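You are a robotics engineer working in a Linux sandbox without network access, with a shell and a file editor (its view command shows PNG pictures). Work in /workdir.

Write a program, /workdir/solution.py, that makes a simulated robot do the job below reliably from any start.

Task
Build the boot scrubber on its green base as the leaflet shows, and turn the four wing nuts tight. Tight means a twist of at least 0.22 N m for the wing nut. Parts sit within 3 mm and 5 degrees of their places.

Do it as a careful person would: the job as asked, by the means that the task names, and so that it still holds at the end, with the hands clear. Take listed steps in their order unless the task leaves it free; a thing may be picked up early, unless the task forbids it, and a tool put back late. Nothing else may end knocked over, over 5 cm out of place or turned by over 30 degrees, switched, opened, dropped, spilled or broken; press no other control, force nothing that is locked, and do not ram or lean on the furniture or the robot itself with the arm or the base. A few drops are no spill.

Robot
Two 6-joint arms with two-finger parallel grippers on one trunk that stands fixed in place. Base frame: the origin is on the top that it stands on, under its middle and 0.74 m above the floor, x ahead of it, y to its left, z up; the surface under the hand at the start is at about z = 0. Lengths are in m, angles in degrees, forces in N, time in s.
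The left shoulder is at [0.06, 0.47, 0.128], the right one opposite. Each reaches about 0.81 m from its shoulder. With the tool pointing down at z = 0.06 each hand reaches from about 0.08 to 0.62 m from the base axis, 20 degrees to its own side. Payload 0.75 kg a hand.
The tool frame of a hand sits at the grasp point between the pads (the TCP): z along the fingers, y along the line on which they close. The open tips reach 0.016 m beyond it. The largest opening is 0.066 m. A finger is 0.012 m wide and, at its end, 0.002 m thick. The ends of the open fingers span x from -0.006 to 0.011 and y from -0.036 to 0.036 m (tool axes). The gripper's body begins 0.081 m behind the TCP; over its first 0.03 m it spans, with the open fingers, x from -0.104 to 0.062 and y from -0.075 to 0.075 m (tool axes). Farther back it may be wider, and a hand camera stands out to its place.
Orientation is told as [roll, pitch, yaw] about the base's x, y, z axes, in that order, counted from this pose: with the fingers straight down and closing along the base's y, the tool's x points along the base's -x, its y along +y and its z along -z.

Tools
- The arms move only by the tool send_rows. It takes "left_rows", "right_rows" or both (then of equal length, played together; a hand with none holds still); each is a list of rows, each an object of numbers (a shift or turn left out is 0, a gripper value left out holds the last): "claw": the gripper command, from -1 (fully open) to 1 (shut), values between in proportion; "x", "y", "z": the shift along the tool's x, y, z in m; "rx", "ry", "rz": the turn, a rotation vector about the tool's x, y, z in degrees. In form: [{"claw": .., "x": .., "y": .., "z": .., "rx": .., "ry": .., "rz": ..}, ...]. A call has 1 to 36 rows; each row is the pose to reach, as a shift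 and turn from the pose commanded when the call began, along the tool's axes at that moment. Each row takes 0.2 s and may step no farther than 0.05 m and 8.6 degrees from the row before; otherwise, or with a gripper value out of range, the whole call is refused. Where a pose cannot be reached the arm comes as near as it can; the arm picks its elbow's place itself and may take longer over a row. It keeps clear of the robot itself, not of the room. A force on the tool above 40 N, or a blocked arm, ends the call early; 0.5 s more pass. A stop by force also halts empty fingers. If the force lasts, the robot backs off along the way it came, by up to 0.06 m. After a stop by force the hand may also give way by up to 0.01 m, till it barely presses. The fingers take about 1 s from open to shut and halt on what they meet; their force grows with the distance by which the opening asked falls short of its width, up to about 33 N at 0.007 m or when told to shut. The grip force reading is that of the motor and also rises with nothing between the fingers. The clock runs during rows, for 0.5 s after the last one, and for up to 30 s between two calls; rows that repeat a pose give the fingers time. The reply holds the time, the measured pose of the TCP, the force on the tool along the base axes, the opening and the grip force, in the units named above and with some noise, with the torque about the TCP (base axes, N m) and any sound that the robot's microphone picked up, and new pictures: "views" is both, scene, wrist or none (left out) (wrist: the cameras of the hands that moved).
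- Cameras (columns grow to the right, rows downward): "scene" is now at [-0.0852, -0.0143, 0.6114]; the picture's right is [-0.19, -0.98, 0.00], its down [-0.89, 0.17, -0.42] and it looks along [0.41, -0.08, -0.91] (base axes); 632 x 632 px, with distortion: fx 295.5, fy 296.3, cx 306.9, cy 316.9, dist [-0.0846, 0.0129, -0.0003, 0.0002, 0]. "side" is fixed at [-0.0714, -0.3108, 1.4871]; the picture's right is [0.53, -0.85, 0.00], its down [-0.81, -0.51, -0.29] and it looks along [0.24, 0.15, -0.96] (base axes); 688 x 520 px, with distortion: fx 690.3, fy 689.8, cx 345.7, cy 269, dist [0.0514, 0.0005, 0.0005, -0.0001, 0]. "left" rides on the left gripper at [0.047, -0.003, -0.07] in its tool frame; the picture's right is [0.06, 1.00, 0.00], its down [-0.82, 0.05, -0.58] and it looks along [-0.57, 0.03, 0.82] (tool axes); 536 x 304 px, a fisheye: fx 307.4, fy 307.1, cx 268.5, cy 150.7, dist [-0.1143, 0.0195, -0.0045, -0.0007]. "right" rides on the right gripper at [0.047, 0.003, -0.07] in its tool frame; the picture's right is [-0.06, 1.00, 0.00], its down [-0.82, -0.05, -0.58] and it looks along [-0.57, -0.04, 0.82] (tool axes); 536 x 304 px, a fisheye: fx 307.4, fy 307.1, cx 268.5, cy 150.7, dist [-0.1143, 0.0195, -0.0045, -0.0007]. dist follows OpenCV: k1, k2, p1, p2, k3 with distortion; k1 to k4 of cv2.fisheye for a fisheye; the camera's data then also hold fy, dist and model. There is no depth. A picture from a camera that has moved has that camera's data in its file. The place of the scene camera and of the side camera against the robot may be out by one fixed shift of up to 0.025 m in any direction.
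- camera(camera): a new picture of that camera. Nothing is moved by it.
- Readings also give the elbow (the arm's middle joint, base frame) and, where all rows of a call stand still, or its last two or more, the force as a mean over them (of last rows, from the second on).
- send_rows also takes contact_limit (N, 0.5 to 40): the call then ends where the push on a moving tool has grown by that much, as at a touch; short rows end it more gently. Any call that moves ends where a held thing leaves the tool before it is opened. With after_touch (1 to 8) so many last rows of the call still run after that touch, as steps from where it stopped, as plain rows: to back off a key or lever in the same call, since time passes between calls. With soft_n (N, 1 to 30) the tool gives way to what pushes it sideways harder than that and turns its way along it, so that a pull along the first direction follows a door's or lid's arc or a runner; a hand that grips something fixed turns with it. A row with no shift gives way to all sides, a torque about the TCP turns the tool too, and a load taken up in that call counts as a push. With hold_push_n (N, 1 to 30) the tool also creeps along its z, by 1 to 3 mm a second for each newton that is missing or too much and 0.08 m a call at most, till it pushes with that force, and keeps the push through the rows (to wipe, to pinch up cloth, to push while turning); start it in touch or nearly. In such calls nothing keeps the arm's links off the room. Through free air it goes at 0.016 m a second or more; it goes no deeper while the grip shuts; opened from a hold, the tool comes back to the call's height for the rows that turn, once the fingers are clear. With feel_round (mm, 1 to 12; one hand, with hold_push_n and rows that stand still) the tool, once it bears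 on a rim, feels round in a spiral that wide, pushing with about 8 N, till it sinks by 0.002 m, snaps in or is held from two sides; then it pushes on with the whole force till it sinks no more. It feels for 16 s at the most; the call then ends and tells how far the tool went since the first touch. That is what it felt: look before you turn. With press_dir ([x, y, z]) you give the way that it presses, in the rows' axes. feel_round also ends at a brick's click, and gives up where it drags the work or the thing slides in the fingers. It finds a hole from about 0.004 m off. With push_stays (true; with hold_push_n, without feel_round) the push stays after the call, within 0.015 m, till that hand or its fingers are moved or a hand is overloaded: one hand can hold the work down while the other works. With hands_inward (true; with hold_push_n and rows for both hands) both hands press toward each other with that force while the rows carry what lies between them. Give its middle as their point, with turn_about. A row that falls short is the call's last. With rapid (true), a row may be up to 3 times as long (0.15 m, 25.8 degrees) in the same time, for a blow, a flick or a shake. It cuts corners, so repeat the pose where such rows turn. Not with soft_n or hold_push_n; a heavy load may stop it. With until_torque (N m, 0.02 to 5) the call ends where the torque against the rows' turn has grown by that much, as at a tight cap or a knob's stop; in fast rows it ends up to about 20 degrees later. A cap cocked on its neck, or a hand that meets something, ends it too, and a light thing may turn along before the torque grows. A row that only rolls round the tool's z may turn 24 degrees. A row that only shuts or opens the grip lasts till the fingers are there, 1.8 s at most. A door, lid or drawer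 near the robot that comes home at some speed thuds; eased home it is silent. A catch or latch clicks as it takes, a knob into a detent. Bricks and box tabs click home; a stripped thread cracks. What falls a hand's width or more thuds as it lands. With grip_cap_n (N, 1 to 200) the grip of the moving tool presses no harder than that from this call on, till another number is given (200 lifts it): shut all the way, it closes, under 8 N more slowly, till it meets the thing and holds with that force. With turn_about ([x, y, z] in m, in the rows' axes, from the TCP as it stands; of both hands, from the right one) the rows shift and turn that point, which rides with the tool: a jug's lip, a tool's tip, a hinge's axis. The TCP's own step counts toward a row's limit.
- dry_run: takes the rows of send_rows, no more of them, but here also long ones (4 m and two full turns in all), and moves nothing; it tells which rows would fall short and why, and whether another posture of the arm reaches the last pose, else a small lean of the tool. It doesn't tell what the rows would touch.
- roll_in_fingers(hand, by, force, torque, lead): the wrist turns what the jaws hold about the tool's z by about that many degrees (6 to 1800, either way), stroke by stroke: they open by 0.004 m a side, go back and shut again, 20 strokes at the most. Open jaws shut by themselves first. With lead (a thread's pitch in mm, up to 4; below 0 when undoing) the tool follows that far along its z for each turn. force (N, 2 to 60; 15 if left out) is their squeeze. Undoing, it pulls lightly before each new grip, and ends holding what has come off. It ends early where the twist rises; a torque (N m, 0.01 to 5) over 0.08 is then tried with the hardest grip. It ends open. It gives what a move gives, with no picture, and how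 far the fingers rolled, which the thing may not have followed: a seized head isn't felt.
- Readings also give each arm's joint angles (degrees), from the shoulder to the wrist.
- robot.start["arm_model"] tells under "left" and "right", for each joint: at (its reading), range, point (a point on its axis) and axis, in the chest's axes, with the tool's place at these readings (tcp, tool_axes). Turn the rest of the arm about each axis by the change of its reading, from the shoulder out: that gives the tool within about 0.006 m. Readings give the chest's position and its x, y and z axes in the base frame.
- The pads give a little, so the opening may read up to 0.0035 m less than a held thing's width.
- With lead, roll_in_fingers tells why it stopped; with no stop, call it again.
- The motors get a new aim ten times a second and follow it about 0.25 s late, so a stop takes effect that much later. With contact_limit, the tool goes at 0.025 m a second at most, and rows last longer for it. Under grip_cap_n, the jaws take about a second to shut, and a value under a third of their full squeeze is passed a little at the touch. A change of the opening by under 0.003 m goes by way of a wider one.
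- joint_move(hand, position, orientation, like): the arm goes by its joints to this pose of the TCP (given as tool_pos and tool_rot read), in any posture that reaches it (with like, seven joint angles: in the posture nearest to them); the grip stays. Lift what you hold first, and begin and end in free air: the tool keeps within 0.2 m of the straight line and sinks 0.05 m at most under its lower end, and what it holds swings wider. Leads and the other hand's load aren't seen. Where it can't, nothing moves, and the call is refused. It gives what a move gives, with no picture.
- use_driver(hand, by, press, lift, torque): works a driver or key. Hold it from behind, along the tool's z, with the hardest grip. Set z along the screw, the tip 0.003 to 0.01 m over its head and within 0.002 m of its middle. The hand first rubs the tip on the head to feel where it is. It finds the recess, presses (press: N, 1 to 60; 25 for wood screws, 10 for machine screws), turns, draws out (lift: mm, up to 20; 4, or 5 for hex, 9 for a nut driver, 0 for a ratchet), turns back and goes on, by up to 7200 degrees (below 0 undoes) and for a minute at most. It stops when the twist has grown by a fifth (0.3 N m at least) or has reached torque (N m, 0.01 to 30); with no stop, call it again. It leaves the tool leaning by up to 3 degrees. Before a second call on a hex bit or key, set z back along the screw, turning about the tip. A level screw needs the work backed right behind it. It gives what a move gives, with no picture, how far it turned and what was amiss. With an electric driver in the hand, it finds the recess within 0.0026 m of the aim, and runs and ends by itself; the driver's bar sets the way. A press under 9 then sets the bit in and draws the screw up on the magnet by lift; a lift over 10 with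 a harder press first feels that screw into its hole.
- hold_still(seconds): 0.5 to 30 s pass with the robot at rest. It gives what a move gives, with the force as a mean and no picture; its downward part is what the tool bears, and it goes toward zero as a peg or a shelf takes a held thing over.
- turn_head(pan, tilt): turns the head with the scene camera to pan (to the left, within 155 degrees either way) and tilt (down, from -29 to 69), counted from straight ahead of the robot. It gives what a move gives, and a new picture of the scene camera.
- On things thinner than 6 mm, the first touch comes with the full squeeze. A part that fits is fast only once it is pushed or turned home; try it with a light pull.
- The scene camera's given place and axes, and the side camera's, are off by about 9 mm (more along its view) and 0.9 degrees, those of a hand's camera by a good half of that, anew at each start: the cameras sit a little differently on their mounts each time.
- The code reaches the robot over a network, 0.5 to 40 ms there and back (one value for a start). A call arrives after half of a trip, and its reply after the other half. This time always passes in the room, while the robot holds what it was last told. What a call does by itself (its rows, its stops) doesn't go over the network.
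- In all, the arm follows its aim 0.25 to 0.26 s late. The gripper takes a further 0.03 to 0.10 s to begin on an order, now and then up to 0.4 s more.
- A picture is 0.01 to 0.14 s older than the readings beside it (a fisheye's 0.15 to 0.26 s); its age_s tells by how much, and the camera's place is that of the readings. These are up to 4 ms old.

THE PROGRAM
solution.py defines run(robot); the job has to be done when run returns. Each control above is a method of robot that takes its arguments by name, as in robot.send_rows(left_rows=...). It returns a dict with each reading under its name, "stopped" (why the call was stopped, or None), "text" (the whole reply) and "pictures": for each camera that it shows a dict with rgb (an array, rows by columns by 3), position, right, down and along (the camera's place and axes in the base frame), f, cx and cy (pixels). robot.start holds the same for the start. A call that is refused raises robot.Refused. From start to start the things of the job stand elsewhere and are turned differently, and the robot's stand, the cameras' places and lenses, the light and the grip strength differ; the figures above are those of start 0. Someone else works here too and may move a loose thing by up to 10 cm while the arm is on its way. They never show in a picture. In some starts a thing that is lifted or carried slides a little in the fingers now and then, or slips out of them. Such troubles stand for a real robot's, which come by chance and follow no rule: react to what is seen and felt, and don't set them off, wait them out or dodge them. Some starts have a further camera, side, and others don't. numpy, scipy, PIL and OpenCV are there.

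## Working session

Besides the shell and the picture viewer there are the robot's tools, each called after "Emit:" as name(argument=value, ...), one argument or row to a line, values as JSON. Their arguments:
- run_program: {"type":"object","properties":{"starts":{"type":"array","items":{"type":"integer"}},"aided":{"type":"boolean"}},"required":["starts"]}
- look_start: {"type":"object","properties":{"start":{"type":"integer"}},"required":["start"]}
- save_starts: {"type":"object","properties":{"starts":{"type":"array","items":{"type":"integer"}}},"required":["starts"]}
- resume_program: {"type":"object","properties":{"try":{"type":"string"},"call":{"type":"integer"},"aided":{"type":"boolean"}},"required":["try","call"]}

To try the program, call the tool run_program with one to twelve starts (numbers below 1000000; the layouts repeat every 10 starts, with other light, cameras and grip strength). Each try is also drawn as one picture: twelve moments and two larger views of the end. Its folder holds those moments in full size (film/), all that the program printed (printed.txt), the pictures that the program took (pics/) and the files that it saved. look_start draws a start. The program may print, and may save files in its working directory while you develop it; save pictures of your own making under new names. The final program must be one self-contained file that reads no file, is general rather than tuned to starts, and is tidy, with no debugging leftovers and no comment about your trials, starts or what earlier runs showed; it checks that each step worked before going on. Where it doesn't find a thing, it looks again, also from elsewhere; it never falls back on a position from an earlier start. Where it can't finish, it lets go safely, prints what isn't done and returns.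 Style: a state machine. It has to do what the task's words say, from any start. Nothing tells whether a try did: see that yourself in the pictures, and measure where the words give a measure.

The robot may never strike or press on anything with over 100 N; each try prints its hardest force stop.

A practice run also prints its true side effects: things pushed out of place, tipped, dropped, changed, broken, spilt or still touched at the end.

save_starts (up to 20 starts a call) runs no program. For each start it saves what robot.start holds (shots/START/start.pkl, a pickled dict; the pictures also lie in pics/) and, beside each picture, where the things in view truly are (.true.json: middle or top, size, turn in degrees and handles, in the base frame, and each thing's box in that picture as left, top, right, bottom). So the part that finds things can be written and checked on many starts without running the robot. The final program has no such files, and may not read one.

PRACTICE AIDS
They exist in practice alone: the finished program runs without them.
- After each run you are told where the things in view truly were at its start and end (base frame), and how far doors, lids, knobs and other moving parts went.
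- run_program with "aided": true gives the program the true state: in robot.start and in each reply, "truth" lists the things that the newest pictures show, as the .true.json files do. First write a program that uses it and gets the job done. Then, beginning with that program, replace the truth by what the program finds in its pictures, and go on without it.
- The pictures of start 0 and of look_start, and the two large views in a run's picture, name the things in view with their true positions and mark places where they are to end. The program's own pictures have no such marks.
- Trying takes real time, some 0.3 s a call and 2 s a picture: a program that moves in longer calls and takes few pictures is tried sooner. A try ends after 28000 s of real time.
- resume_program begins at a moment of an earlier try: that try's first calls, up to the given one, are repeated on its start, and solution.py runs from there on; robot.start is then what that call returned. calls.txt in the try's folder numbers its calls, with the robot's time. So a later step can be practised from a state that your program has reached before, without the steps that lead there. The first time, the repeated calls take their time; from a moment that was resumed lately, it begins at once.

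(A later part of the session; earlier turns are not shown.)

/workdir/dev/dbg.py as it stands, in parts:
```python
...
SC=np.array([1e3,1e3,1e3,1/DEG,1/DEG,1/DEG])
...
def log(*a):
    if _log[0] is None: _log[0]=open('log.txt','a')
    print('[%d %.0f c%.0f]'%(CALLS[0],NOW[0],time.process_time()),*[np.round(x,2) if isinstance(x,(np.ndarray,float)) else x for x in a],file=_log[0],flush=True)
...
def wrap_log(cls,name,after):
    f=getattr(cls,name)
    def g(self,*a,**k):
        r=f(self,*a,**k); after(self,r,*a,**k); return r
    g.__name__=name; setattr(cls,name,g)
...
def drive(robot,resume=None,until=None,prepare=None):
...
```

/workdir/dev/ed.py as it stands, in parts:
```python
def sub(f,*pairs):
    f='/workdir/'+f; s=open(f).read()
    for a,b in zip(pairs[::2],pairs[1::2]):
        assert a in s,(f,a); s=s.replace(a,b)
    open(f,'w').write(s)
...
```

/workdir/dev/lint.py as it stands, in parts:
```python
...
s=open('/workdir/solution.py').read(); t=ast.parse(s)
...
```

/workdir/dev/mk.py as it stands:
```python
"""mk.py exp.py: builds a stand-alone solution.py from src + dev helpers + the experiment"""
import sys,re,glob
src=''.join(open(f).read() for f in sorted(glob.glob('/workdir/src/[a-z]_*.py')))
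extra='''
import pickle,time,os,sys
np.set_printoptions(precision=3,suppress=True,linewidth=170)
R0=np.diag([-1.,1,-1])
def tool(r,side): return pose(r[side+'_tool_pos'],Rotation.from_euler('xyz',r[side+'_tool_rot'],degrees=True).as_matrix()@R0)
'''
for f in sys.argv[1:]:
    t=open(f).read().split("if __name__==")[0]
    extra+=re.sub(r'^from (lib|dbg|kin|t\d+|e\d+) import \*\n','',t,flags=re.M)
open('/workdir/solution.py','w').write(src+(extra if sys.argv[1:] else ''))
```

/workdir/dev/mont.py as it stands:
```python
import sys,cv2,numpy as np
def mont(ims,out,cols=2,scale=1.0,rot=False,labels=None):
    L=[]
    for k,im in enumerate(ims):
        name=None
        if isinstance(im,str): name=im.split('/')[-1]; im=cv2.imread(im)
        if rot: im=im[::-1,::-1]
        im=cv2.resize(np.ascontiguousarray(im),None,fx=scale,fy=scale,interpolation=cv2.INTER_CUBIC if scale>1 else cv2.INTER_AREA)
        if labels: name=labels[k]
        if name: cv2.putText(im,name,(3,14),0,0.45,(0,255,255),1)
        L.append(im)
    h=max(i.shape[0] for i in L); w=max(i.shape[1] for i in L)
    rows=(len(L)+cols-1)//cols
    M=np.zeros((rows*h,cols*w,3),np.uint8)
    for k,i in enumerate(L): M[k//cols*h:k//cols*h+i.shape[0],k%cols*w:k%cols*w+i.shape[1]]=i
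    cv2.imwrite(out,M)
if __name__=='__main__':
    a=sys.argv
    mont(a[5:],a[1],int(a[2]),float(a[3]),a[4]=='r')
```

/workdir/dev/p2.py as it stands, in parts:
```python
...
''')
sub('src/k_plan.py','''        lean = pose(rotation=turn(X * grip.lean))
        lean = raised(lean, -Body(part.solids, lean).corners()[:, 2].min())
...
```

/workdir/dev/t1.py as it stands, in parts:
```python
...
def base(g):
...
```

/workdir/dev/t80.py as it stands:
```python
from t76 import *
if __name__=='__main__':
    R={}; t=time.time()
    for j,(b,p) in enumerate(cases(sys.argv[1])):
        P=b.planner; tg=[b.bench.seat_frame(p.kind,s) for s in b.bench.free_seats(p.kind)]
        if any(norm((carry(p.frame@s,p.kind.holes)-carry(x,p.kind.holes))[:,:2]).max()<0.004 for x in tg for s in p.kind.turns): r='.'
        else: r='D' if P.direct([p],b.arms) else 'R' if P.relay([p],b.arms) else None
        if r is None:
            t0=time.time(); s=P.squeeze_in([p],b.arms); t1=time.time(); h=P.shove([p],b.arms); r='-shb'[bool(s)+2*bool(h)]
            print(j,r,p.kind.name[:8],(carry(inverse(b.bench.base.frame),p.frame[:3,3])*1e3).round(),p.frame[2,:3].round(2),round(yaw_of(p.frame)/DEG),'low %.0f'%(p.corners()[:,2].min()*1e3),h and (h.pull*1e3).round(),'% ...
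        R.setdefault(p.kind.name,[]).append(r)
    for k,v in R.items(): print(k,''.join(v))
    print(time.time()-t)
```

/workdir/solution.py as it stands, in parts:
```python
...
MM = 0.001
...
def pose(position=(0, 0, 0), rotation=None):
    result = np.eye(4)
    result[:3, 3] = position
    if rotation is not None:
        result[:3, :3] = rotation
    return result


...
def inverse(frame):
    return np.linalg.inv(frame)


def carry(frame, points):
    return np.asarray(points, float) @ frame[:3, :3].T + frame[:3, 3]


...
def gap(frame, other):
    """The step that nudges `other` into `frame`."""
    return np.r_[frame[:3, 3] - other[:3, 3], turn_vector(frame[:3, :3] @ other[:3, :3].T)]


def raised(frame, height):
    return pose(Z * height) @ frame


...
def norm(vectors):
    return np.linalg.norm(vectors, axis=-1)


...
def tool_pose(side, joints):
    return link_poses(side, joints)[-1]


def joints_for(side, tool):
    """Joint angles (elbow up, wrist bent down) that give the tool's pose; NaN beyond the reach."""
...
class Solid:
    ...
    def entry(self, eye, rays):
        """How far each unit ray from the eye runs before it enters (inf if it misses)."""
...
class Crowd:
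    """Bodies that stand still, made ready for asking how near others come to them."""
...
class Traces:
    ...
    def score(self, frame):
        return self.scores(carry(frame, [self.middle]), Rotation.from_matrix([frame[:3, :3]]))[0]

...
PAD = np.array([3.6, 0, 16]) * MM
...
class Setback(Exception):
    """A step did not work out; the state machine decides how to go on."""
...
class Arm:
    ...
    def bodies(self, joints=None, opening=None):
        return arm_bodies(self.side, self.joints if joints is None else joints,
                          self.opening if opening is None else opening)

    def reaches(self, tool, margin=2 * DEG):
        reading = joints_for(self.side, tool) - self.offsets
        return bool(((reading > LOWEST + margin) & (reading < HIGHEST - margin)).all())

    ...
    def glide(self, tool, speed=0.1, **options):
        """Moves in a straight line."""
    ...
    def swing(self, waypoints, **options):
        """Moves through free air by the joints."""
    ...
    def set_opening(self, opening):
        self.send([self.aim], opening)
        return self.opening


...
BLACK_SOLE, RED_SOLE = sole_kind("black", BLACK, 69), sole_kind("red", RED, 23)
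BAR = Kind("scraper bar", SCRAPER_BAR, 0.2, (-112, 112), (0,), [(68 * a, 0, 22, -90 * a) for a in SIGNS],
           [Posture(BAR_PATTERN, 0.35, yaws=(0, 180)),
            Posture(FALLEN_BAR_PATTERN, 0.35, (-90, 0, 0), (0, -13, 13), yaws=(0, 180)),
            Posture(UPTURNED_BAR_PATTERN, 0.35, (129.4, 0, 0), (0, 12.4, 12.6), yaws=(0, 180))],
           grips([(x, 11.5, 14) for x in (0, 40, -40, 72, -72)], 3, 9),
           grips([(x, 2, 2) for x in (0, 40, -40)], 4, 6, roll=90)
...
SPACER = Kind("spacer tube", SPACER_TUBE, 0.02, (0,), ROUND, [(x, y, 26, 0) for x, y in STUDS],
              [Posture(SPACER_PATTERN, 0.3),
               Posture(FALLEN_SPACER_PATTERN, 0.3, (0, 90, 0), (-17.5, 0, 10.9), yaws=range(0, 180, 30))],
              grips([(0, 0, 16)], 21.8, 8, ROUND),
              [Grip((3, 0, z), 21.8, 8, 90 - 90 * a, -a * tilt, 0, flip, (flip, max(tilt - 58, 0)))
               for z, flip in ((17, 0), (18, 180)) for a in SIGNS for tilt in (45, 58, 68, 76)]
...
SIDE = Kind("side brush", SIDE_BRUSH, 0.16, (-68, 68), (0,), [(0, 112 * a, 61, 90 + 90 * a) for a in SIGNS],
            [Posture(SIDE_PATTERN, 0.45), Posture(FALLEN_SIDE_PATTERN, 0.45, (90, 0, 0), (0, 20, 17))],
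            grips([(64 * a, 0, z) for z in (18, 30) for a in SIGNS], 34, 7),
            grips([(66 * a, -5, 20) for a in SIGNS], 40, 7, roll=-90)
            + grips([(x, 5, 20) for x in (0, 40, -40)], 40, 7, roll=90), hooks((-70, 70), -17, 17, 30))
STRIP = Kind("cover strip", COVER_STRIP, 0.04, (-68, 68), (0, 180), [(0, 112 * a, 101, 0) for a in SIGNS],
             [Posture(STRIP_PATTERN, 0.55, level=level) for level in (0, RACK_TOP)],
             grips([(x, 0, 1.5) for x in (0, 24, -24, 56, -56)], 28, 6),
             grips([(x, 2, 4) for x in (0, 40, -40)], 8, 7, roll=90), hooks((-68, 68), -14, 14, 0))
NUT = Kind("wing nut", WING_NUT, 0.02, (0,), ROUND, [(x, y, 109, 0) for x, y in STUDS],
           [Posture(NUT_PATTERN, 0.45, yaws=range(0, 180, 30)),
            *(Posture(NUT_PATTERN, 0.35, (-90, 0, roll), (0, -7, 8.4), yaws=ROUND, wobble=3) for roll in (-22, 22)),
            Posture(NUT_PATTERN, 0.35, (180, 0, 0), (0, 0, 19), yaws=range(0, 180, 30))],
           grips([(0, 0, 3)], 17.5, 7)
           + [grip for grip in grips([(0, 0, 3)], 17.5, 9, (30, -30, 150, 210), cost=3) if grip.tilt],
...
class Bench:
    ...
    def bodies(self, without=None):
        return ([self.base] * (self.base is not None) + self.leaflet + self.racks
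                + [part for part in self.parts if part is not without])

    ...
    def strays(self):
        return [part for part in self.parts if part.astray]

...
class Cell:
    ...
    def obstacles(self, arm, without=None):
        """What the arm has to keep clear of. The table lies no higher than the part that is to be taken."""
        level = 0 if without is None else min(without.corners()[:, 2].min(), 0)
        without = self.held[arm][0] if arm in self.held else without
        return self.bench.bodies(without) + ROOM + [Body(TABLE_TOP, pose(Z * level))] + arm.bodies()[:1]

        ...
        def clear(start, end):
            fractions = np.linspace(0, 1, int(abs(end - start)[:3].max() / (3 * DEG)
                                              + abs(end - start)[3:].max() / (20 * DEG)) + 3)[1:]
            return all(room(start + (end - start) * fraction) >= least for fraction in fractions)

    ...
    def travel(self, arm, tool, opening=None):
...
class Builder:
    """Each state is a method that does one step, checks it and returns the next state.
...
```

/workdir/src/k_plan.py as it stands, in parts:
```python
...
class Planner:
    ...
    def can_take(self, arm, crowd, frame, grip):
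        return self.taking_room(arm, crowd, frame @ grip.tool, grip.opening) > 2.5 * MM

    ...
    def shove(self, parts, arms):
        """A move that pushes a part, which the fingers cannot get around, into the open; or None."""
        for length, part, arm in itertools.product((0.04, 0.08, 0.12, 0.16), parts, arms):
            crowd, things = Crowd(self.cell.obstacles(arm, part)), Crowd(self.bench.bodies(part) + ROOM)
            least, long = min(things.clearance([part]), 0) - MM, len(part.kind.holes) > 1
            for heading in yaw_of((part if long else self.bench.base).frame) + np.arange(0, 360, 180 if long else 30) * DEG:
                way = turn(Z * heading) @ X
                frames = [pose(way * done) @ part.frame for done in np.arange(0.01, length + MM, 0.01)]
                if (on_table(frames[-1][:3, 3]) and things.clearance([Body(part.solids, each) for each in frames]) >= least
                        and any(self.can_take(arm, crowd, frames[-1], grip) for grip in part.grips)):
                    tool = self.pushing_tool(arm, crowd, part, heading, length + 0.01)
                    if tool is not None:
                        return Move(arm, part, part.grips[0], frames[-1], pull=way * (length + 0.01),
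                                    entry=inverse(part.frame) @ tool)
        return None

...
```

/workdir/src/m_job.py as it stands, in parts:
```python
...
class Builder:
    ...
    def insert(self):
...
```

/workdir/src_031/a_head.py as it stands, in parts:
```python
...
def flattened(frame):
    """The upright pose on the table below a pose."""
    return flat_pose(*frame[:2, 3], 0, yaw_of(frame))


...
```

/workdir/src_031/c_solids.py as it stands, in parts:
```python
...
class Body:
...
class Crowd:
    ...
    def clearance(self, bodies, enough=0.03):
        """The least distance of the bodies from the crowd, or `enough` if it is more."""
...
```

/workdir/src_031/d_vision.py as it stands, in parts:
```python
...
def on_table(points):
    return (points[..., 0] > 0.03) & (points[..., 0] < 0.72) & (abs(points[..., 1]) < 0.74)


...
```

```bash
cd /workdir; python3 - <<'E'
import sys; sys.path.insert(0,'dev')
from ed import *
sub('src/k_plan.py','''                if (on_table(frames[-1][:3, 3]) and things.clearance([Body(part.solids, each) for each in frames]) >= least
                        and any(self.can_take(arm, crowd, frames[-1], grip) for grip in part.grips)):
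''','''                ends = [frames[-1]] + [flattened(frames[-1])] * (length > 0.1)
                if (on_table(frames[-1][:3, 3]) and things.clearance([Body(part.solids, each) for each in frames]) >= least
                        and any(self.can_take(arm, crowd, end, grip) for end in ends for grip in part.grips)):
''')
E
grep -n "def flattened" -A4 src/*.py; grep -n "def on_table" -A4 src/*.py; cat dev/dbg.py; cat dev/e10.py; cat src/g_arm.py
```

```text
src/a_head.py:68:def flattened(frame):
src/a_head.py-69-    """The upright pose on the table below a pose."""
src/a_head.py-70-    return flat_pose(*frame[:2, 3], 0, yaw_of(frame))
src/a_head.py-71-
src/a_head.py-72-
src/d_vision.py:97:def on_table(points):
src/d_vision.py-98-    return (points[..., 0] > 0.03) & (points[..., 0] < 0.72) & (abs(points[..., 1]) < 0.74)
src/d_vision.py-99-
src/d_vision.py-100-
src/d_vision.py-101-def commonest(tints):
from lib import *
SC=np.array([1e3,1e3,1e3,1/DEG,1/DEG,1/DEG])
_log=[None]; CALLS=[0]; NOW=[0.0]; TRUTH={}; _n=[0]
def log(*a):
    if _log[0] is None: _log[0]=open('log.txt','a')
    print('[%d %.0f c%.0f]'%(CALLS[0],NOW[0],time.process_time()),*[np.round(x,2) if isinstance(x,(np.ndarray,float)) else x for x in a],file=_log[0],flush=True)
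class Spy:
    def __init__(s,robot): s._r=robot; s.start=robot.start; s.Refused=robot.Refused; s.last=robot.start
    def __getattr__(s,name):
        f=getattr(s._r,name)
        def g(**k):
            r=f(**k); CALLS[0]+=1; NOW[0]=r.get('time_s',NOW[0]); s.last=r
            if r.get('truth'): TRUTH['now']=r['truth']
            t=r.get('text','')
            if r.get('stopped') or 'out of reach' in t or any(not a.startswith(('left','right','chest','pictures','truth','text','head','time_s','stopped','taken','stops so far')) for a in r): log('!!',name,(r.get('stopped') or '')[:90],{a:b for a,b in r.items() if not a.startswith(('left','right','chest','pictures','truth','text','head','time_s','stopped','stops so far'))},[a for a in r if 'reach' in a])
            return r
        return g
def overlay(view,bodies,scene,scale=1.0):
    im=cv2.resize(np.ascontiguousarray(view.rgb[...,::-1]),None,fx=scale,fy=scale,interpolation=cv2.INTER_CUBIC)
    for b in bodies:
        e=Edges(view,b,scene)
        if not len(e.points): continue
        off,tr=e.search(2)
        for p,o,t in zip(e.pixels,off,tr):
            c=(0,255,0) if t>0.25 and abs(o)<0.5 else (0,255,255) if t>0.25 and abs(o)<1 else (0,0,255) if t>0.25 else (255,0,255)
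            q=(p+0.5)*scale-0.5; cv2.circle(im,(int(q[0]*8),int(q[1]*8)),6,c,-1,cv2.LINE_AA,3)
    return im
def snap(tag,ims):
    h=max(i.shape[0] for i in ims); name='d%03d_%d_%s.jpg'%(CALLS[0],_n[0],tag); _n[0]=(_n[0]+1)%10
    cv2.imwrite(name,np.hstack([np.pad(i,((0,h-i.shape[0]),(0,0),(0,0))) for i in ims]),[1,90]); return name
_fit=fit
def fit(sightings,beliefs,reaches=(6,3,2)):
    s=_fit(sightings,beliefs,reaches); tag=sys._getframe(1).f_code.co_name
    if tag not in ('place_head','find_leaflet','sight_fingers'):
        V=list(dict.fromkeys(v for v,_,_ in sightings))
        name=snap(tag,[overlay(v,[b for w,b,_ in sightings if w is v],[c for w,_,c in sightings if w is v][0],1.5) for v in V])
    else: name=tag
    if tag!='place_head': log('   fit',name,' '.join('%.0f/%.0f'%tuple(x[:2]) for x in s),*['| '+' '.join('%.1f'%x for x in b.strain()*b.sigma*SC) for b in beliefs])
    return s
def truth_of(part):
    name=part.kind.name.split()[-2:]; c=carry(part.frame,(lambda p:(p.min(0)+p.max(0))/2)(np.concatenate([s.corners for s in part.solids])))
    T=[t for t in TRUTH.get('now',[]) if name[0] in t['name']]
    if not T: return 'no truth'
    t=min(T,key=lambda t:norm(np.array(t['centre'])-c))
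    return 'truth-est %s yaw %.1f'%(((np.array(t['centre'])-c)*1e3).round(1),wrap(t['yaw']*DEG-yaw_of(part.frame),np.pi/2)/DEG)
def save_state(b):
    c=b.cell; B=b.bench
    pickle.dump(dict(arms=[(a.calibration,a.mount,a.trim,a.finger_sighting,a.base_sightings) for a in b.arms],base=B.base.frame,leaf=[l.frame for l in B.leaflet],head=(B.head_shift,B.head_turn),
        parts=[(p.kind.name,p.frame,p.seat) for p in B.parts],astray=[p.astray for p in B.parts],racks=[r.frame for r in B.racks],upset=[k.name for k in B.upset],unexplained=B.unexplained,step=None if b.surveyed_for is None else [k.name for k in b.surveyed_for],calls=CALLS[0]),open('state_%d.pkl'%CALLS[0],'wb'))
def load_state(b,path):
    S=pickle.load(open(path,'rb')); B=b.bench; CALLS[0]=S['calls']
    for a,s in zip(b.arms,S['arms']): a.calibration,a.mount,a.trim,a.finger_sighting,a.base_sightings=s; a.lose_aim()
    B.base=Body(BASE,S['base']); B.leaflet=[Body(LEAFLET,f) for f in S['leaf']]; B.head_shift,B.head_turn=S['head']; B.parts=[]
    for n,f,seat in S['parts']:
        p=Part([k for k in SEARCH_ORDER if k.name==n][0],f); p.seat=seat; B.parts.append(p); p.solids=SPUN_NUT if seat is not None and p.kind is NUT else p.solids
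    for p,a in zip(B.parts,S.get('astray',[])): p.astray=a
    b.surveyed_for=[k for k in SEARCH_ORDER if k.name in S['step']] if isinstance(S['step'],list) else None; b.ready=True
    B.upset={k for k in SEARCH_ORDER if k.name in S.get('upset',[])}; B.racks=[Body(RACK,flattened(f)) for f in S.get('racks',[])]; B.unexplained=S.get('unexplained',B.unexplained)
def wrap_log(cls,name,after):
    f=getattr(cls,name)
    def g(self,*a,**k):
        r=f(self,*a,**k); after(self,r,*a,**k); return r
    g.__name__=name; setattr(cls,name,g)
def _glide(arm,r,tool,*a,**k):
    if VERBOSE: log('     glide',arm.side[0],'z %.1f'%(tool[2,3]*1e3),'err',(gap(arm.tool,tool)*SC).round(1),'F',arm.reply[arm.side+'_wrist_force'],'o %.1f'%(arm.opening*1e3),'STOP' if r else '')
VERBOSE=True
wrap_log(Arm,'glide',_glide)
wrap_log(Cell,'survey',lambda c,r,*a,**k:log('stock',' '.join('%s(%d,%d)'%(p.kind.name[:3],*(p.frame[:2,3]*1e3)) for p in c.bench.parts if p.seat is None)))
wrap_log(Cell,'adjust',lambda c,r:log('adjust',r,c.bench.base.frame[:3,3]*1e3,yaw_of(c.bench.base.frame)/DEG))
wrap_log(Builder,'measure_held',lambda b,r,**k:log('  held %.2f'%r,b.watching,'from target',(gap(b.move.part.frame,b.move.target)*SC).round(1),'in hand',(gap(inverse(b.move.grip.tool@b.cell.held[b.move.arm][1]),pose())*SC).round(1)))
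_ag=agreement
def agreement(view,body,scene):
    a=_ag(view,body,scene); log('   agree %.2f'%a,sys._getframe(1).f_code.co_name); return a
MOVES=[]
_send=Arm.send
def send(arm,aims,opening=None,**o):
    before=(NOW[0],arm.aim,arm.reading,arm.aim_age<np.inf); r=_send(arm,aims,opening,**o)
    MOVES.append((arm.side,before,np.array(aims,np.float32),NOW[0],arm.reading,arm.load,bool(r),sys._getframe(1).f_locals.get('free',False),sys._getframe(1).f_locals.get('last'),arm.trim.copy(),o)); return r
Arm.send=send
def drive(robot,resume=None,until=None,prepare=None):
    import traceback
    robot=Spy(robot); t=time.time()
    if resume and 'left' not in robot.start.get('pictures',{}) or resume and 'right' not in robot.start['pictures'] or resume and 'left_tool_pos' not in robot.start:
        r=dict(robot._r.hold_still(seconds=0.5)); r['pictures']={s:robot._r.camera(camera=s)['pictures'][s] for s in SHOULDERS}; robot.start=r
    b=Builder(robot); state=b.get_ready
    if resume: load_state(b,resume); b.cell.adjust(); CALLS[0]+=3; state=b.choose
    if prepare: prepare(b)
    while state:
        name=state.__name__
        if name=='choose': save_state(b)
        if until and until(b,name): break
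        m=b.move; log('==',name,*([m.arm.side,m.part.kind.name,'seat',m.seat,'tilt %.0f'%(m.grip.tilt/DEG),'at',(m.part.frame[:3,3]*1e3).round(),round(yaw_of(m.part.frame)/DEG),'to',(m.target[:2,3]*1e3).round()] if name in('inspect','grasp','slide') else []))
        def logged():
            try: return state()
            except Exception as e:
                log('SETBACK',name,repr(e),'' if isinstance(e,Setback) else traceback.format_exc()); raise
        logged.__name__=name
        try:
            if name in('finish','report'): state=b.advance(state)
            else: state=b.advance(logged)
        except Exception: print('CRASH',traceback.format_exc()[-300:]); break
    print('t %.0f calls %d'%(NOW[0],CALLS[0]))
    log('real %.0f'%(time.time()-t)); pickle.dump(MOVES,open('moves.pkl','wb')); return b
wrap_log(Builder,'twist_torque',lambda b,r:log('    torque',r,'J6 %.1f'%(b.move.arm.reading[5]/DEG),'z %.1f'%((b.move.arm.tool@inverse(b.move.grip.tool)-b.move.target)[2,3]*1e3),'o %.1f'%(b.move.arm.opening*1e3),'F',b.move.arm.reply[b.move.arm.side+'_wrist_force']))
wrap_log(Bench,'still_there',lambda B,r,*a:log('  still_there',r))
wrap_log(Bench,'pinpoint',lambda B,r,v,p,*a:log('  pinpoint',r,(p.frame[:3,3]*1e3).round(1),round(yaw_of(p.frame)/DEG,1)))
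wrap_log(Builder,'on_pegs',lambda b,r:log('  on_pegs',r))
wrap_log(Builder,'feel_around',lambda b,r,*a:log('  FEEL',a))
wrap_log(Arm,'set_opening',lambda a,r,o:log('     open',a.side[0],'%.1f -> %.1f'%(o*1e3,r*1e3)))
wrap_log(Cell,'go_and_see',lambda c,r,arm,*a,**k:log('  go_and_see',arm.side[0],r))
_trace=Bench.trace
def trace(B,views,part,radius):
    pickle.dump(dict(views=[(dict(rgb=v.rgb,f=v.focal[0],fy=v.focal[1],cx=v.centre[0],cy=v.centre[1],dist=v.dist,model='fisheye',position=v.eye,right=v.frame[:3,0],down=v.frame[:3,1],along=v.frame[:3,2]),[(_SOL.index(id(s.solids)),s.frame) for s in v.screens]) for v in views],
        base=B.base.frame,leaf=[l.frame for l in B.leaflet],racks=[r.frame for r in B.racks],parts=[(p.kind.name,p.frame,p.seat) for p in B.parts if p is not part],part=(part.kind.name,part.frame),radius=radius),open('hunt_%d.pkl'%CALLS[0],'wb'))
    r=_trace(B,views,part,radius); log('  TRACE',part.kind.name,r,len(views),(part.frame[:3,3]*1e3).round(),'up',part.frame[2,:3]); return r
SOLIDS=[FINGERS[-1],FINGERS[1],ARM_FOOT,*ARM_LINKS,PALM]; _SOL=[id(s) for s in SOLIDS]
Bench.trace=trace
wrap_log(Bench,'track_base',lambda B,r,*a:log('  track_base',r,B.base.frame[:3,3]*1e3,yaw_of(B.base.frame)/DEG))
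from dbg import *
RESUME=None
def run(robot): drive(robot,RESUME)
# ---------------------------------------------------------------- driving one arm

WIDE_OPEN, EMPTY = 0.066, 1.5 * MM
PAD = np.array([3.6, 0, 16]) * MM
FRICTION = np.array([0.26, 0, 0, 0.15, 0.1, 0.15]) * DEG
SAG_PER_TORQUE, FRICTION_PER_SAG = 0.155 * DEG, 0.64
JOINT_SIGNS = {"left": np.array([-1, 1, 1, -1, 1, -1]), "right": np.ones(6)}


class Setback(Exception):
    """A step did not work out; the state machine decides how to go on."""


def check_reach(path):
    if np.isnan(path).any():
        raise Setback("a pose is out of reach")


def between(start, end, fractions):
    step = gap(end, start)
    return [nudged(start, step * fraction) for fraction in fractions]


def eased(count):
    """Fractions of a way that start and end gently."""
    return (1 - np.cos(np.linspace(0, np.pi, int(np.ceil(count * np.pi / 2)) + 2)[1:])) / 2


class Arm:
    """Knows where an arm truly is, and brings it to a pose in spite of its soft joints."""

    def __init__(self, robot, side):
        self.robot, self.side = robot, side
        self.lens = View(robot.start["pictures"][side])
        self.given_mount = inverse(read_pose(robot.start, side)) @ self.lens.given
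        self.mount, self.calibration, self.correction = self.given_mount, np.zeros(6), np.zeros(6)
        self.finger_sighting, self.base_sightings = None, []
        self.load, self.trim = 0.0, np.zeros((2, 6))
        self.shut = False
        self.note(robot.start)
        self.lose_aim()

    def note(self, reply):
        self.reply, self.opening = reply, reply[self.side + "_opening"]
        self.reading = joints_for(self.side, read_pose(reply, self.side))

    def lose_aim(self):
        """After a stop the commanded pose is only known roughly."""
        self.aim, self.aim_age = self.reading + self.lag_band(self.reading).mean(0), np.inf

    def correct(self, tool=None):
        """Takes the hand to be at the pose where it was seen; with none, goes by the calibration alone."""
        self.correction = 0 if tool is None else joints_for(self.side, tool) - self.reading - self.calibration

    @property
    def offsets(self):
        return self.calibration + self.correction

    @property
    def joints(self):
        return self.reading + self.offsets

    @property
    def tool(self):
        return tool_pose(self.side, self.joints)

    def effort(self, tool, start=None):
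        """Roughly the seconds that the way to a pose takes."""
        change = abs(joints_for(self.side, tool) - (self.joints if start is None else start))
        return (change / DEG / (20, 20, 20, 30, 30, 30)).max()

    def bodies(self, joints=None, opening=None):
        return arm_bodies(self.side, self.joints if joints is None else joints,
                          self.opening if opening is None else opening)

    def reaches(self, tool, margin=2 * DEG):
        reading = joints_for(self.side, tool) - self.offsets
        return bool(((reading > LOWEST + margin) & (reading < HIGHEST - margin)).all())

    def leaned(self, tool):
        """The pose, leaned about the fingertips as little as it takes to be within easy reach."""
        tip = carry(tool, PAD)
        axis = np.cross(unit((tip - SHOULDERS[self.side]) * (1, 1, 0)), Z)
        for angle in np.arange(0, 8, 0.25) * DEG:
            result = pose(tip, turn(axis * angle)) @ pose(-tip) @ tool
            if joints_for(self.side, result)[2] - self.offsets[2] > 33 * DEG:
                break
        return result

    def look(self):
        view = View(self.robot.camera(camera=self.side)["pictures"][self.side])
        self.reading = joints_for(self.side, view.given @ inverse(self.given_mount))
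        view.frame, view.screens = self.tool @ self.mount, finger_bodies(self.tool, self.opening)
        return view

    def imagine(self, tool):
        """The camera as it would stand with the open hand at a pose; its picture is not to be used."""
        self.lens.frame, self.lens.screens = tool @ self.mount, finger_bodies(tool, WIDE_OPEN)
        return self.lens

    def lag_band(self, joints):
        """By how much the command has to lead a joint that moves down (first row) or up."""
        links = link_poses(self.side, joints)
        outward = links[0][:3, 0]
        elbow, wrist, tool = ((links[i][:3, 3] - SHOULDERS[self.side]) @ outward for i in (2, 4, 6))
        moments = 0.86 * wrist + (0.41 + self.load) * tool + np.array([0.81, -1.27 - self.load]) * elbow
        sag = np.r_[0, -SAG_PER_TORQUE * 9.81 * moments, 0, 0, 0]
        friction = FRICTION + FRICTION_PER_SAG * abs(sag)
        return sag + np.outer(SIGNS, friction) + self.trim

    def send(self, aims, opening=None, **options):
        """Sends commanded joint angles as rows. Returns why the call was stopped, if it was."""
        back = inverse(tool_pose(self.side, self.aim))
        rows = []
        for aim in aims:
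            step = (gap(back @ tool_pose(self.side, aim), pose()) / (1, 1, 1, DEG, DEG, DEG)).round(6)
            rows.append(dict(zip(("x", "y", "z", "rx", "ry", "rz"), map(float, step))))
        if opening is not None:
            rows[0]["claw"] = float(np.clip(1 - 2 * opening / WIDE_OPEN, -1, 1))
            self.shut = opening == 0
        self.note(self.robot.send_rows(**{self.side + "_rows": rows}, **options))
        self.aim, self.aim_age = aims[-1], self.aim_age + 1
        if "left the tool" in (self.reply["stopped"] or ""):
            self.shut = False
        if self.reply["stopped"] or any("out of reach" in key for key in self.reply):
            self.lose_aim()
        return self.reply["stopped"]

    def play(self, path, opening=None, free=True, **options):
        """Follows true joint angles. A move through free air also teaches how the joints lag."""
        check_reach(path)
        last, (low, high) = self.reading, self.lag_band(self.reading)
        slack = np.clip((self.aim - last - low) / np.maximum(high - low, 1e-4), 0, 1)
        aims, speed = [self.aim], 3 if options.get("rapid") else 1
        for joints in np.array(path) - self.offsets:
            slack = np.clip(slack + (joints - last) / (0.12 * DEG), 0, 1)
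            low, high = self.lag_band(joints)
            aim, last = joints + low + slack * (high - low), joints
            aims += list(np.linspace(aims[-1], aim, int(self.stride(aims[-1], aim) / speed) + 2)[1:])
        for first in range(1, len(aims), 36):
            if self.aim is not aims[first - 1]:
                return "out of reach"
            if self.send(aims[first:first + 36], opening, **options):
                return self.reply["stopped"]
        if free:
            short = np.clip(last - self.reading, -0.5 * DEG, 0.5 * DEG)
            gain = 0.35 + 0.08 * np.array([slack < 0.2, slack > 0.8])
            self.trim = np.clip(0.95 * self.trim + gain * short, -0.8 * DEG, 0.8 * DEG)
        return None

    def stride(self, start, end):
        """The length of a move, in the longest rows that the robot takes."""
        rates = np.array([jacobian(self.side, joints) @ (end - start) for joints in np.linspace(start, end, 3)])
        return max(norm(rates[:, :3]).max() / 0.047, norm(rates[:, 3:]).max() / (8.2 * DEG))

    def glide(self, tool, speed=0.1, **options):
        """Moves in a straight line."""
        if self.aim_age == np.inf and options.get("free", True):
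            self.renew_aim()
        step = gap(tool, self.tool)
        count = max(norm(step[:3]) / (0.2 * speed), norm(step[3:]) / (6.5 * DEG))
        poses = between(self.tool, tool, eased(count)) + [tool]
        return self.play([joints_for(self.side, frame) for frame in poses], **options)

    def swing(self, waypoints, **options):
        """Moves through free air by the joints."""
        check_reach(waypoints)
        if self.aim_age > 8:
            self.renew_aim()
        path = [self.joints]
        for joints in waypoints:
            start = path[-1]
            path += [start + (joints - start) * fraction for fraction in eased(1.13 * self.stride(start, joints))]
        return self.play(path[1:] + path[-1:], **options)

    def renew_aim(self):
        """Rows count from the commanded pose, of which one slowly loses track; this tells it anew."""
        frame = tool_pose(self.side, self.aim)
        angles = Rotation.from_matrix(frame[:3, :3] @ DOWN).as_euler("xyz", degrees=True)
        like = np.insert(self.aim * JOINT_SIGNS[self.side] / DEG, 2, 0)
        with contextlib.suppress(self.robot.Refused):
            self.note(self.robot.joint_move(hand=self.side, position=frame[:3, 3].tolist(),
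                                            orientation=angles.tolist(), like=like.tolist()))
            self.aim_age = np.inf if self.reply["stopped"] else 0

    def miss(self, tool, points):
        return norm((carry(tool, points) - carry(self.tool, points)) * (1, 1, 0.4)).max()

    def settle(self, tool, points, tolerance, tries=4):
        """Corrects the pose till the given points of the tool's frame are near enough to their places."""
        for _ in range(tries):
            if self.miss(tool, points) < tolerance or self.glide(tool, 0.01, contact_limit=15):
                break
        return self.miss(tool, points)

    def set_opening(self, opening):
        self.send([self.aim], opening)
        return self.opening
```

```bash
cd /workdir/dev; cat > e17.py <<'E'
from dbg import *
def run(robot):
    import zlib
    seed=zlib.crc32(np.asarray(robot.start['pictures']['scene']['rgb']).tobytes()); rng=np.random.default_rng(seed)
    plan=[[STRIP,BAR,BAR,BAR,STRIP,SIDE,NUT,NUT,STRIP],[STRIP,'bars',SPACER,SPACER,SPACER,SPACER,NUT,STRIP],[BAR,BAR,'bars',SPACER,SPACER,SPACER,STRIP,NUT,STRIP]][seed%3]
    log('PLAN',[getattr(k,'name',k) for k in plan]); travel=Cell.travel; pending=[]; wanted=Builder.wanted_kinds; me=[]; score=[]
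    def kinds(b):
        me[:]=[b]; natural=wanted(b)
        if RED_SOLE in natural or BLACK_SOLE in natural or not plan: return natural
        if plan[0]=='bars':
            if BAR in natural: return natural
            plan.pop(0)
        return [plan[0]]
    Builder.wanted_kinds=kinds
    def dropping(cell,arm,tool,opening=None):
        if arm in cell.held and sys._getframe(1).f_code.co_name=='bring':
            b=me[0]; kind=cell.held[arm][0].kind
            if pending and not cell.bench.strays():
                log('RECOVERED',kind.name); score.append(kind.name[:3]+'+'); pending.clear(); plan.pop(0); b.setbacks=b.searches=b.detours=0
                if not plan or plan[0] is not kind and not (plan[0]=='bars' and kind is BAR): raise Setback('put it down')
            if plan and plan[0] is kind and pending: raise Setback('took another')
            if plan and plan[0] is kind:
                route=None; base=cell.bench.base.frame; local=inverse(base)@b.move.target
                if kind in (STRIP,SIDE) or kind is BAR and rng.random()<0.25:
                    for h in (0.03,0.05,0.07,0.09):
                        local[:3,3]=(np.sign(local[0,3])*(95+rng.uniform(10,20))*MM,rng.uniform(-0.02,0.02),h) if kind is BAR else (rng.uniform(-0.02,0.02),np.sign(local[1,3])*(135+rng.uniform(11,19)+10*(kind is SIDE))*MM,h)
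                        goal=base@local@inverse(cell.held[arm][1]); over=raised(goal,0.16-h)
                        if arm.reaches(goal) and arm.reaches(over) and Crowd(cell.obstacles(arm)).clearance(arm.bodies(joints_for(arm.side,goal),arm.opening+0.006)[3:]+[Body(kind.solids,base@local)])>0.006:
                            route=cell.route(arm,joints_for(arm.side,over))
                            if route: arm.swing(route); arm.glide(goal,0.05); break
                if not route:
                    route=cell.route(arm,joints_for(arm.side,tool))
                    if route:
                        pts=np.array([arm.joints,*route]); s=np.r_[0,np.cumsum([norm(gap(tool_pose(arm.side,a),tool_pose(arm.side,b))[:3]) for a,b in zip(pts,pts[1:])])]
                        d0=s[-1]-rng.uniform(0.0,0.07); stop=np.array([np.interp(d0,s,pts[:,j]) for j in range(6)])
                        arm.swing([p for p,d in zip(pts[1:],s[1:]) if d<d0]+[stop])
                if route:
                    log('DROP',kind.name,(arm.tool[:3,3]*1e3).round(),'from base',(carry(inverse(base),arm.tool[:3,3])*1e3).round())
                    arm.set_opening(arm.opening+0.006); arm.set_opening(0); arm.shut=False; pending.append(NOW[0])
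                    raise Setback('dropped on purpose')
        return travel(cell,arm,tool,opening)
    Cell.travel=dropping
    def until(b,name):
        if name=='choose' and pending and (NOW[0]>pending[0]+480 or b.searches>=2 or b.setbacks>=6):
            log('GIVE UP'); kind=plan[0]; score.append(kind.name[:3]+'-'); pending.clear(); b.setbacks=b.searches=b.detours=0
            while plan and (plan[0] is kind or kind is BAR and plan[0] in ('bars',SPACER)): plan.pop(0)
            for p in b.bench.strays(): b.bench.parts.remove(p); b.bench.leaflet.append(Body(p.solids,p.frame))
        return name=='choose' and (NOW[0]>1900 or not plan or NOW[0]>1650 and not pending) or name=='give_up'
    import builtins
    global print
    print=lambda *a,**k:None if a and str(a[0]).startswith('setback') else builtins.print(*a,**k)
    drive(robot,None,until); print(*score)
wrap_log(Planner,'squeeze_in',lambda P,r,parts,arms:parts and log('  SQUEEZE',r and ((gap(inverse(r.grip.tool@pose(PAD))@r.entry@pose(PAD),pose())*SC).round(),round(r.opening*1e3),(carry(r.grip.tool,PAD)*1e3).round())))
wrap_log(Planner,'shove',lambda P,r,parts,arms:parts and log('  SHOVE',r and ((r.pull*1e3).round(),(carry(r.entry,PAD)*1e3).round())))
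E
python3 mk.py; python3 lint.py; python3 mk.py dbg.py e17.py; cd ..; python3 -c "import solution"; cp -r src src_032; cd dev; (timeout 570 python3 t80.py 1 > /tmp/a0.txt 2>&1 &  timeout 570 python3 t72.py > /tmp/a1.txt 2>&1; wait); tail -9 /tmp/a0.txt; tail -20 /tmp/a1.txt; grep -c . ../solution.py
```

```text
undefined set()
used once []
attrs once []
lines 2646 longest 125 over 125: 0
['            print("setback in %s: %s" % (state.__name__, setback))', '        print("not done: " + ", ".join(left) if left else "the boot scrubber is built and its wing nuts are tight")']
96 - wing nut [  85. -112.   15.] [-0.43 -0.9  -0.03] -90 low 8 None 1 5
red sole brush DDDRDbDbDsDDbD
black sole brush DDDRssRDbDDssb
scraper bar DDDRRDDDDDDDDD
spacer tube sRRssbsDRbDRbD
side brush DDRRDDDDRRDbDD
cover strip bbbbDDDbDDbDDR
wing nut bRhbDDRDRbD--R
72.54898285865784
72 271 pin  -2.0 -0.3 -0 st  1.4 | 309 pin  1.5 0.9 0 st  -1.5
73 227 pin  0.6 0.4 -0 st  -0.4 | 267 pin  0.6 0.4 0 st  0.3
74 207 pin  -0.4 0.9 0 st  1.8 | 248 pin  -0.1 0.1 -0 st  0.8 | 272 pin  -0.0 1.0 -0 st  -0.2
75 208 pin  0.5 0.4 0 st  -1.2 | 242 pin  -0.5 -0.3 -0 st  0.8
76 214 pin  1.7 -2.2 -0 st  1.3 | 252 pin  1.4 -0.8 -0 st  -0.6
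77 200 pin  -0.0 -0.5 -0 st  0.2 | 302 pin  0.5 0.3 -0 st  0.2
78 254 pin  -0.0 1.5 0 st  0.7 | 274 pin  -0.5 -0.6 -0 st  1.1 | 313 pin  -0.5 0.6 -0 st  -0.8 | 331 pin  0.1 0.6 -0 st  0.6
79 227 pin  -0.1 -1.0 180 st  -0.2 | 245 pin  0.1 1.7 -1 st  -0.2 | 279 pin  -0.0 0.9 -0 st  -0.9
80 244 pin  0.5 -0.0 0 st  -0.4 | 263 pin  0.6 0.1 0 st  0.9 | 299 pin  0.8 0.6 -0 st  -0.9 | 318 pin  0.5 0.1 0 st  0.7
81 209 pin  0.2 -0.0 -0 st  -0.6 | 243 pin  50.5 0.6 0 st  0.4 | 343 pin  -0.1 -0.0 -0 st  0.7
82 248 pin  -1.2 -0.7 0 st  1.0 | 288 pin  -1.4 -0.6 0 st  -0.1
83 198 pin  0.1 0.4 -0 st  -0.3 | 235 pin  0.2 0.5 -0 st  0.3
84 204 pin  0.3 -1.1 -0 st  0.5 | 238 pin  -1.2 -0.5 -0 st  -1.6
85 209 pin  -0.2 0.2 -0 st  -0.8 | 246 pin  0.5 0.1 0 st  -0.1
86 215 pin  -0.8 1.0 -0 st  0.3 | 251 pin  -0.2 -0.0 -0 st  -0.5
87 195 pin  -0.1 -0.6 -0 st  0.1 | 283 pin  0.5 0.3 -0 st  -0.9 | 316 pin  -0.1 -0.6 -0 st  0.7
88 266 pin  0.2 0.6 -0 st  0.5 | 285 pin  0.2 -0.5 0 st  0.6 | 355 pin  -0.2 0.4 0 st  0.9 | 389 pin  -0.6 0.2 0 st  -1.2 | 406 pin  -0.3 0.4 0 st  0.7
89 220 pin  0.1 0.9 0 st  -0.0 | 256 pin  -1.2 0.4 0 st  -0.4
90 287 pin  -0.3 -0.8 -0 st  -1.2 | 307 pin  -0.1 0.2 0 st  -1.0 | 347 pin  -0.2 -0.5 -0 st  -0.6 | 367 pin  -0.2 0.3 -0 st  -0.5
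91 199 pin  0.5 -0.1 -0 st  -0.1 | 236 pin  0.4 0.0 -0 st  -0.4
2424
```

```bash
cd /workdir; grep -n "pinpoint\|SETBACK" runs/028_start79/log.txt | sed -n 5,9p | cut -c1-150; grep -n "pinpoint\|SETBACK" runs/029_start81/log.txt | sed -n 5,10p | cut -c1-150; head -20 dev/lib.py
```

```text
322:[183 392 c39]   pinpoint True [279.1 505.5  -0.5] 143.6
397:[227 485 c52]   pinpoint True [457.8 378.8  -0.8] -90.0
406:[234 500 c52] SETBACK grasp Setback('the fingers did not close on the scraper bar') 
423:[245 529 c56]   pinpoint True [458.2 378.9  -1. ] 90.4
479:[279 596 c63]   pinpoint True [596.1 323.5  -1.1] 82.1
257:[209 447 c35]   pinpoint True [445.  363.    0.6] 89.9
320:[243 517 c44]   pinpoint True [400.5 466.8   0.2] 88.1
479:[326 666 c77] SETBACK align Setback('the scraper bar has slid too far in the fingers') 
500:[343 722 c82]   pinpoint True [388.5 304.4   0.4] -22.1
556:[385 831 c92]   pinpoint True [392.  -40.3  -1. ] -0.3
617:[425 905 c97]   pinpoint True [530.3 132.4   0.4] 0.9
import glob,pickle,os,sys,json,time
SRC=os.environ.get('SRC','/workdir/src')
def source(upto='z'):
    return ''.join(open(f).read() for f in sorted(glob.glob(SRC+'/[a-z]_*.py')) if os.path.basename(f)[0]<=upto)
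for _f in sorted(glob.glob(SRC+'/[a-z]_*.py')): exec(compile(open(_f).read(),_f,'exec'))
np.set_printoptions(precision=3,suppress=True,linewidth=170)
from mont import mont
def draw(view,bodies,scene,scale=2,reach=2,crop=None,gamma=1.0):
    im=np.clip((view.rgb[...,::-1]/255)**gamma*255,0,255).astype(np.uint8)
    im=cv2.resize(im,None,fx=scale,fy=scale,interpolation=cv2.INTER_CUBIC)
    for b in bodies:
        e=Edges(view,b,scene)
        if not len(e.points): continue
        off,tr=e.search(reach)
        for p,o,t in zip(e.pixels,off,tr):
            c=(0,255,0) if t>0.25 and abs(o)<0.5 else (0,255,255) if t>0.25 and abs(o)<1 else (0,0,255) if t>0.25 else (255,0,255)
            q=(p+0.5)*scale-0.5
            cv2.circle(im,(int(q[0]*8),int(q[1]*8)),8,c,-1,cv2.LINE_AA,3)
    if crop is not None:
        x0,y0,x1,y1=[max(0,int(c*scale)) for c in crop]; im=im[y0:y1,x0:x1]
```

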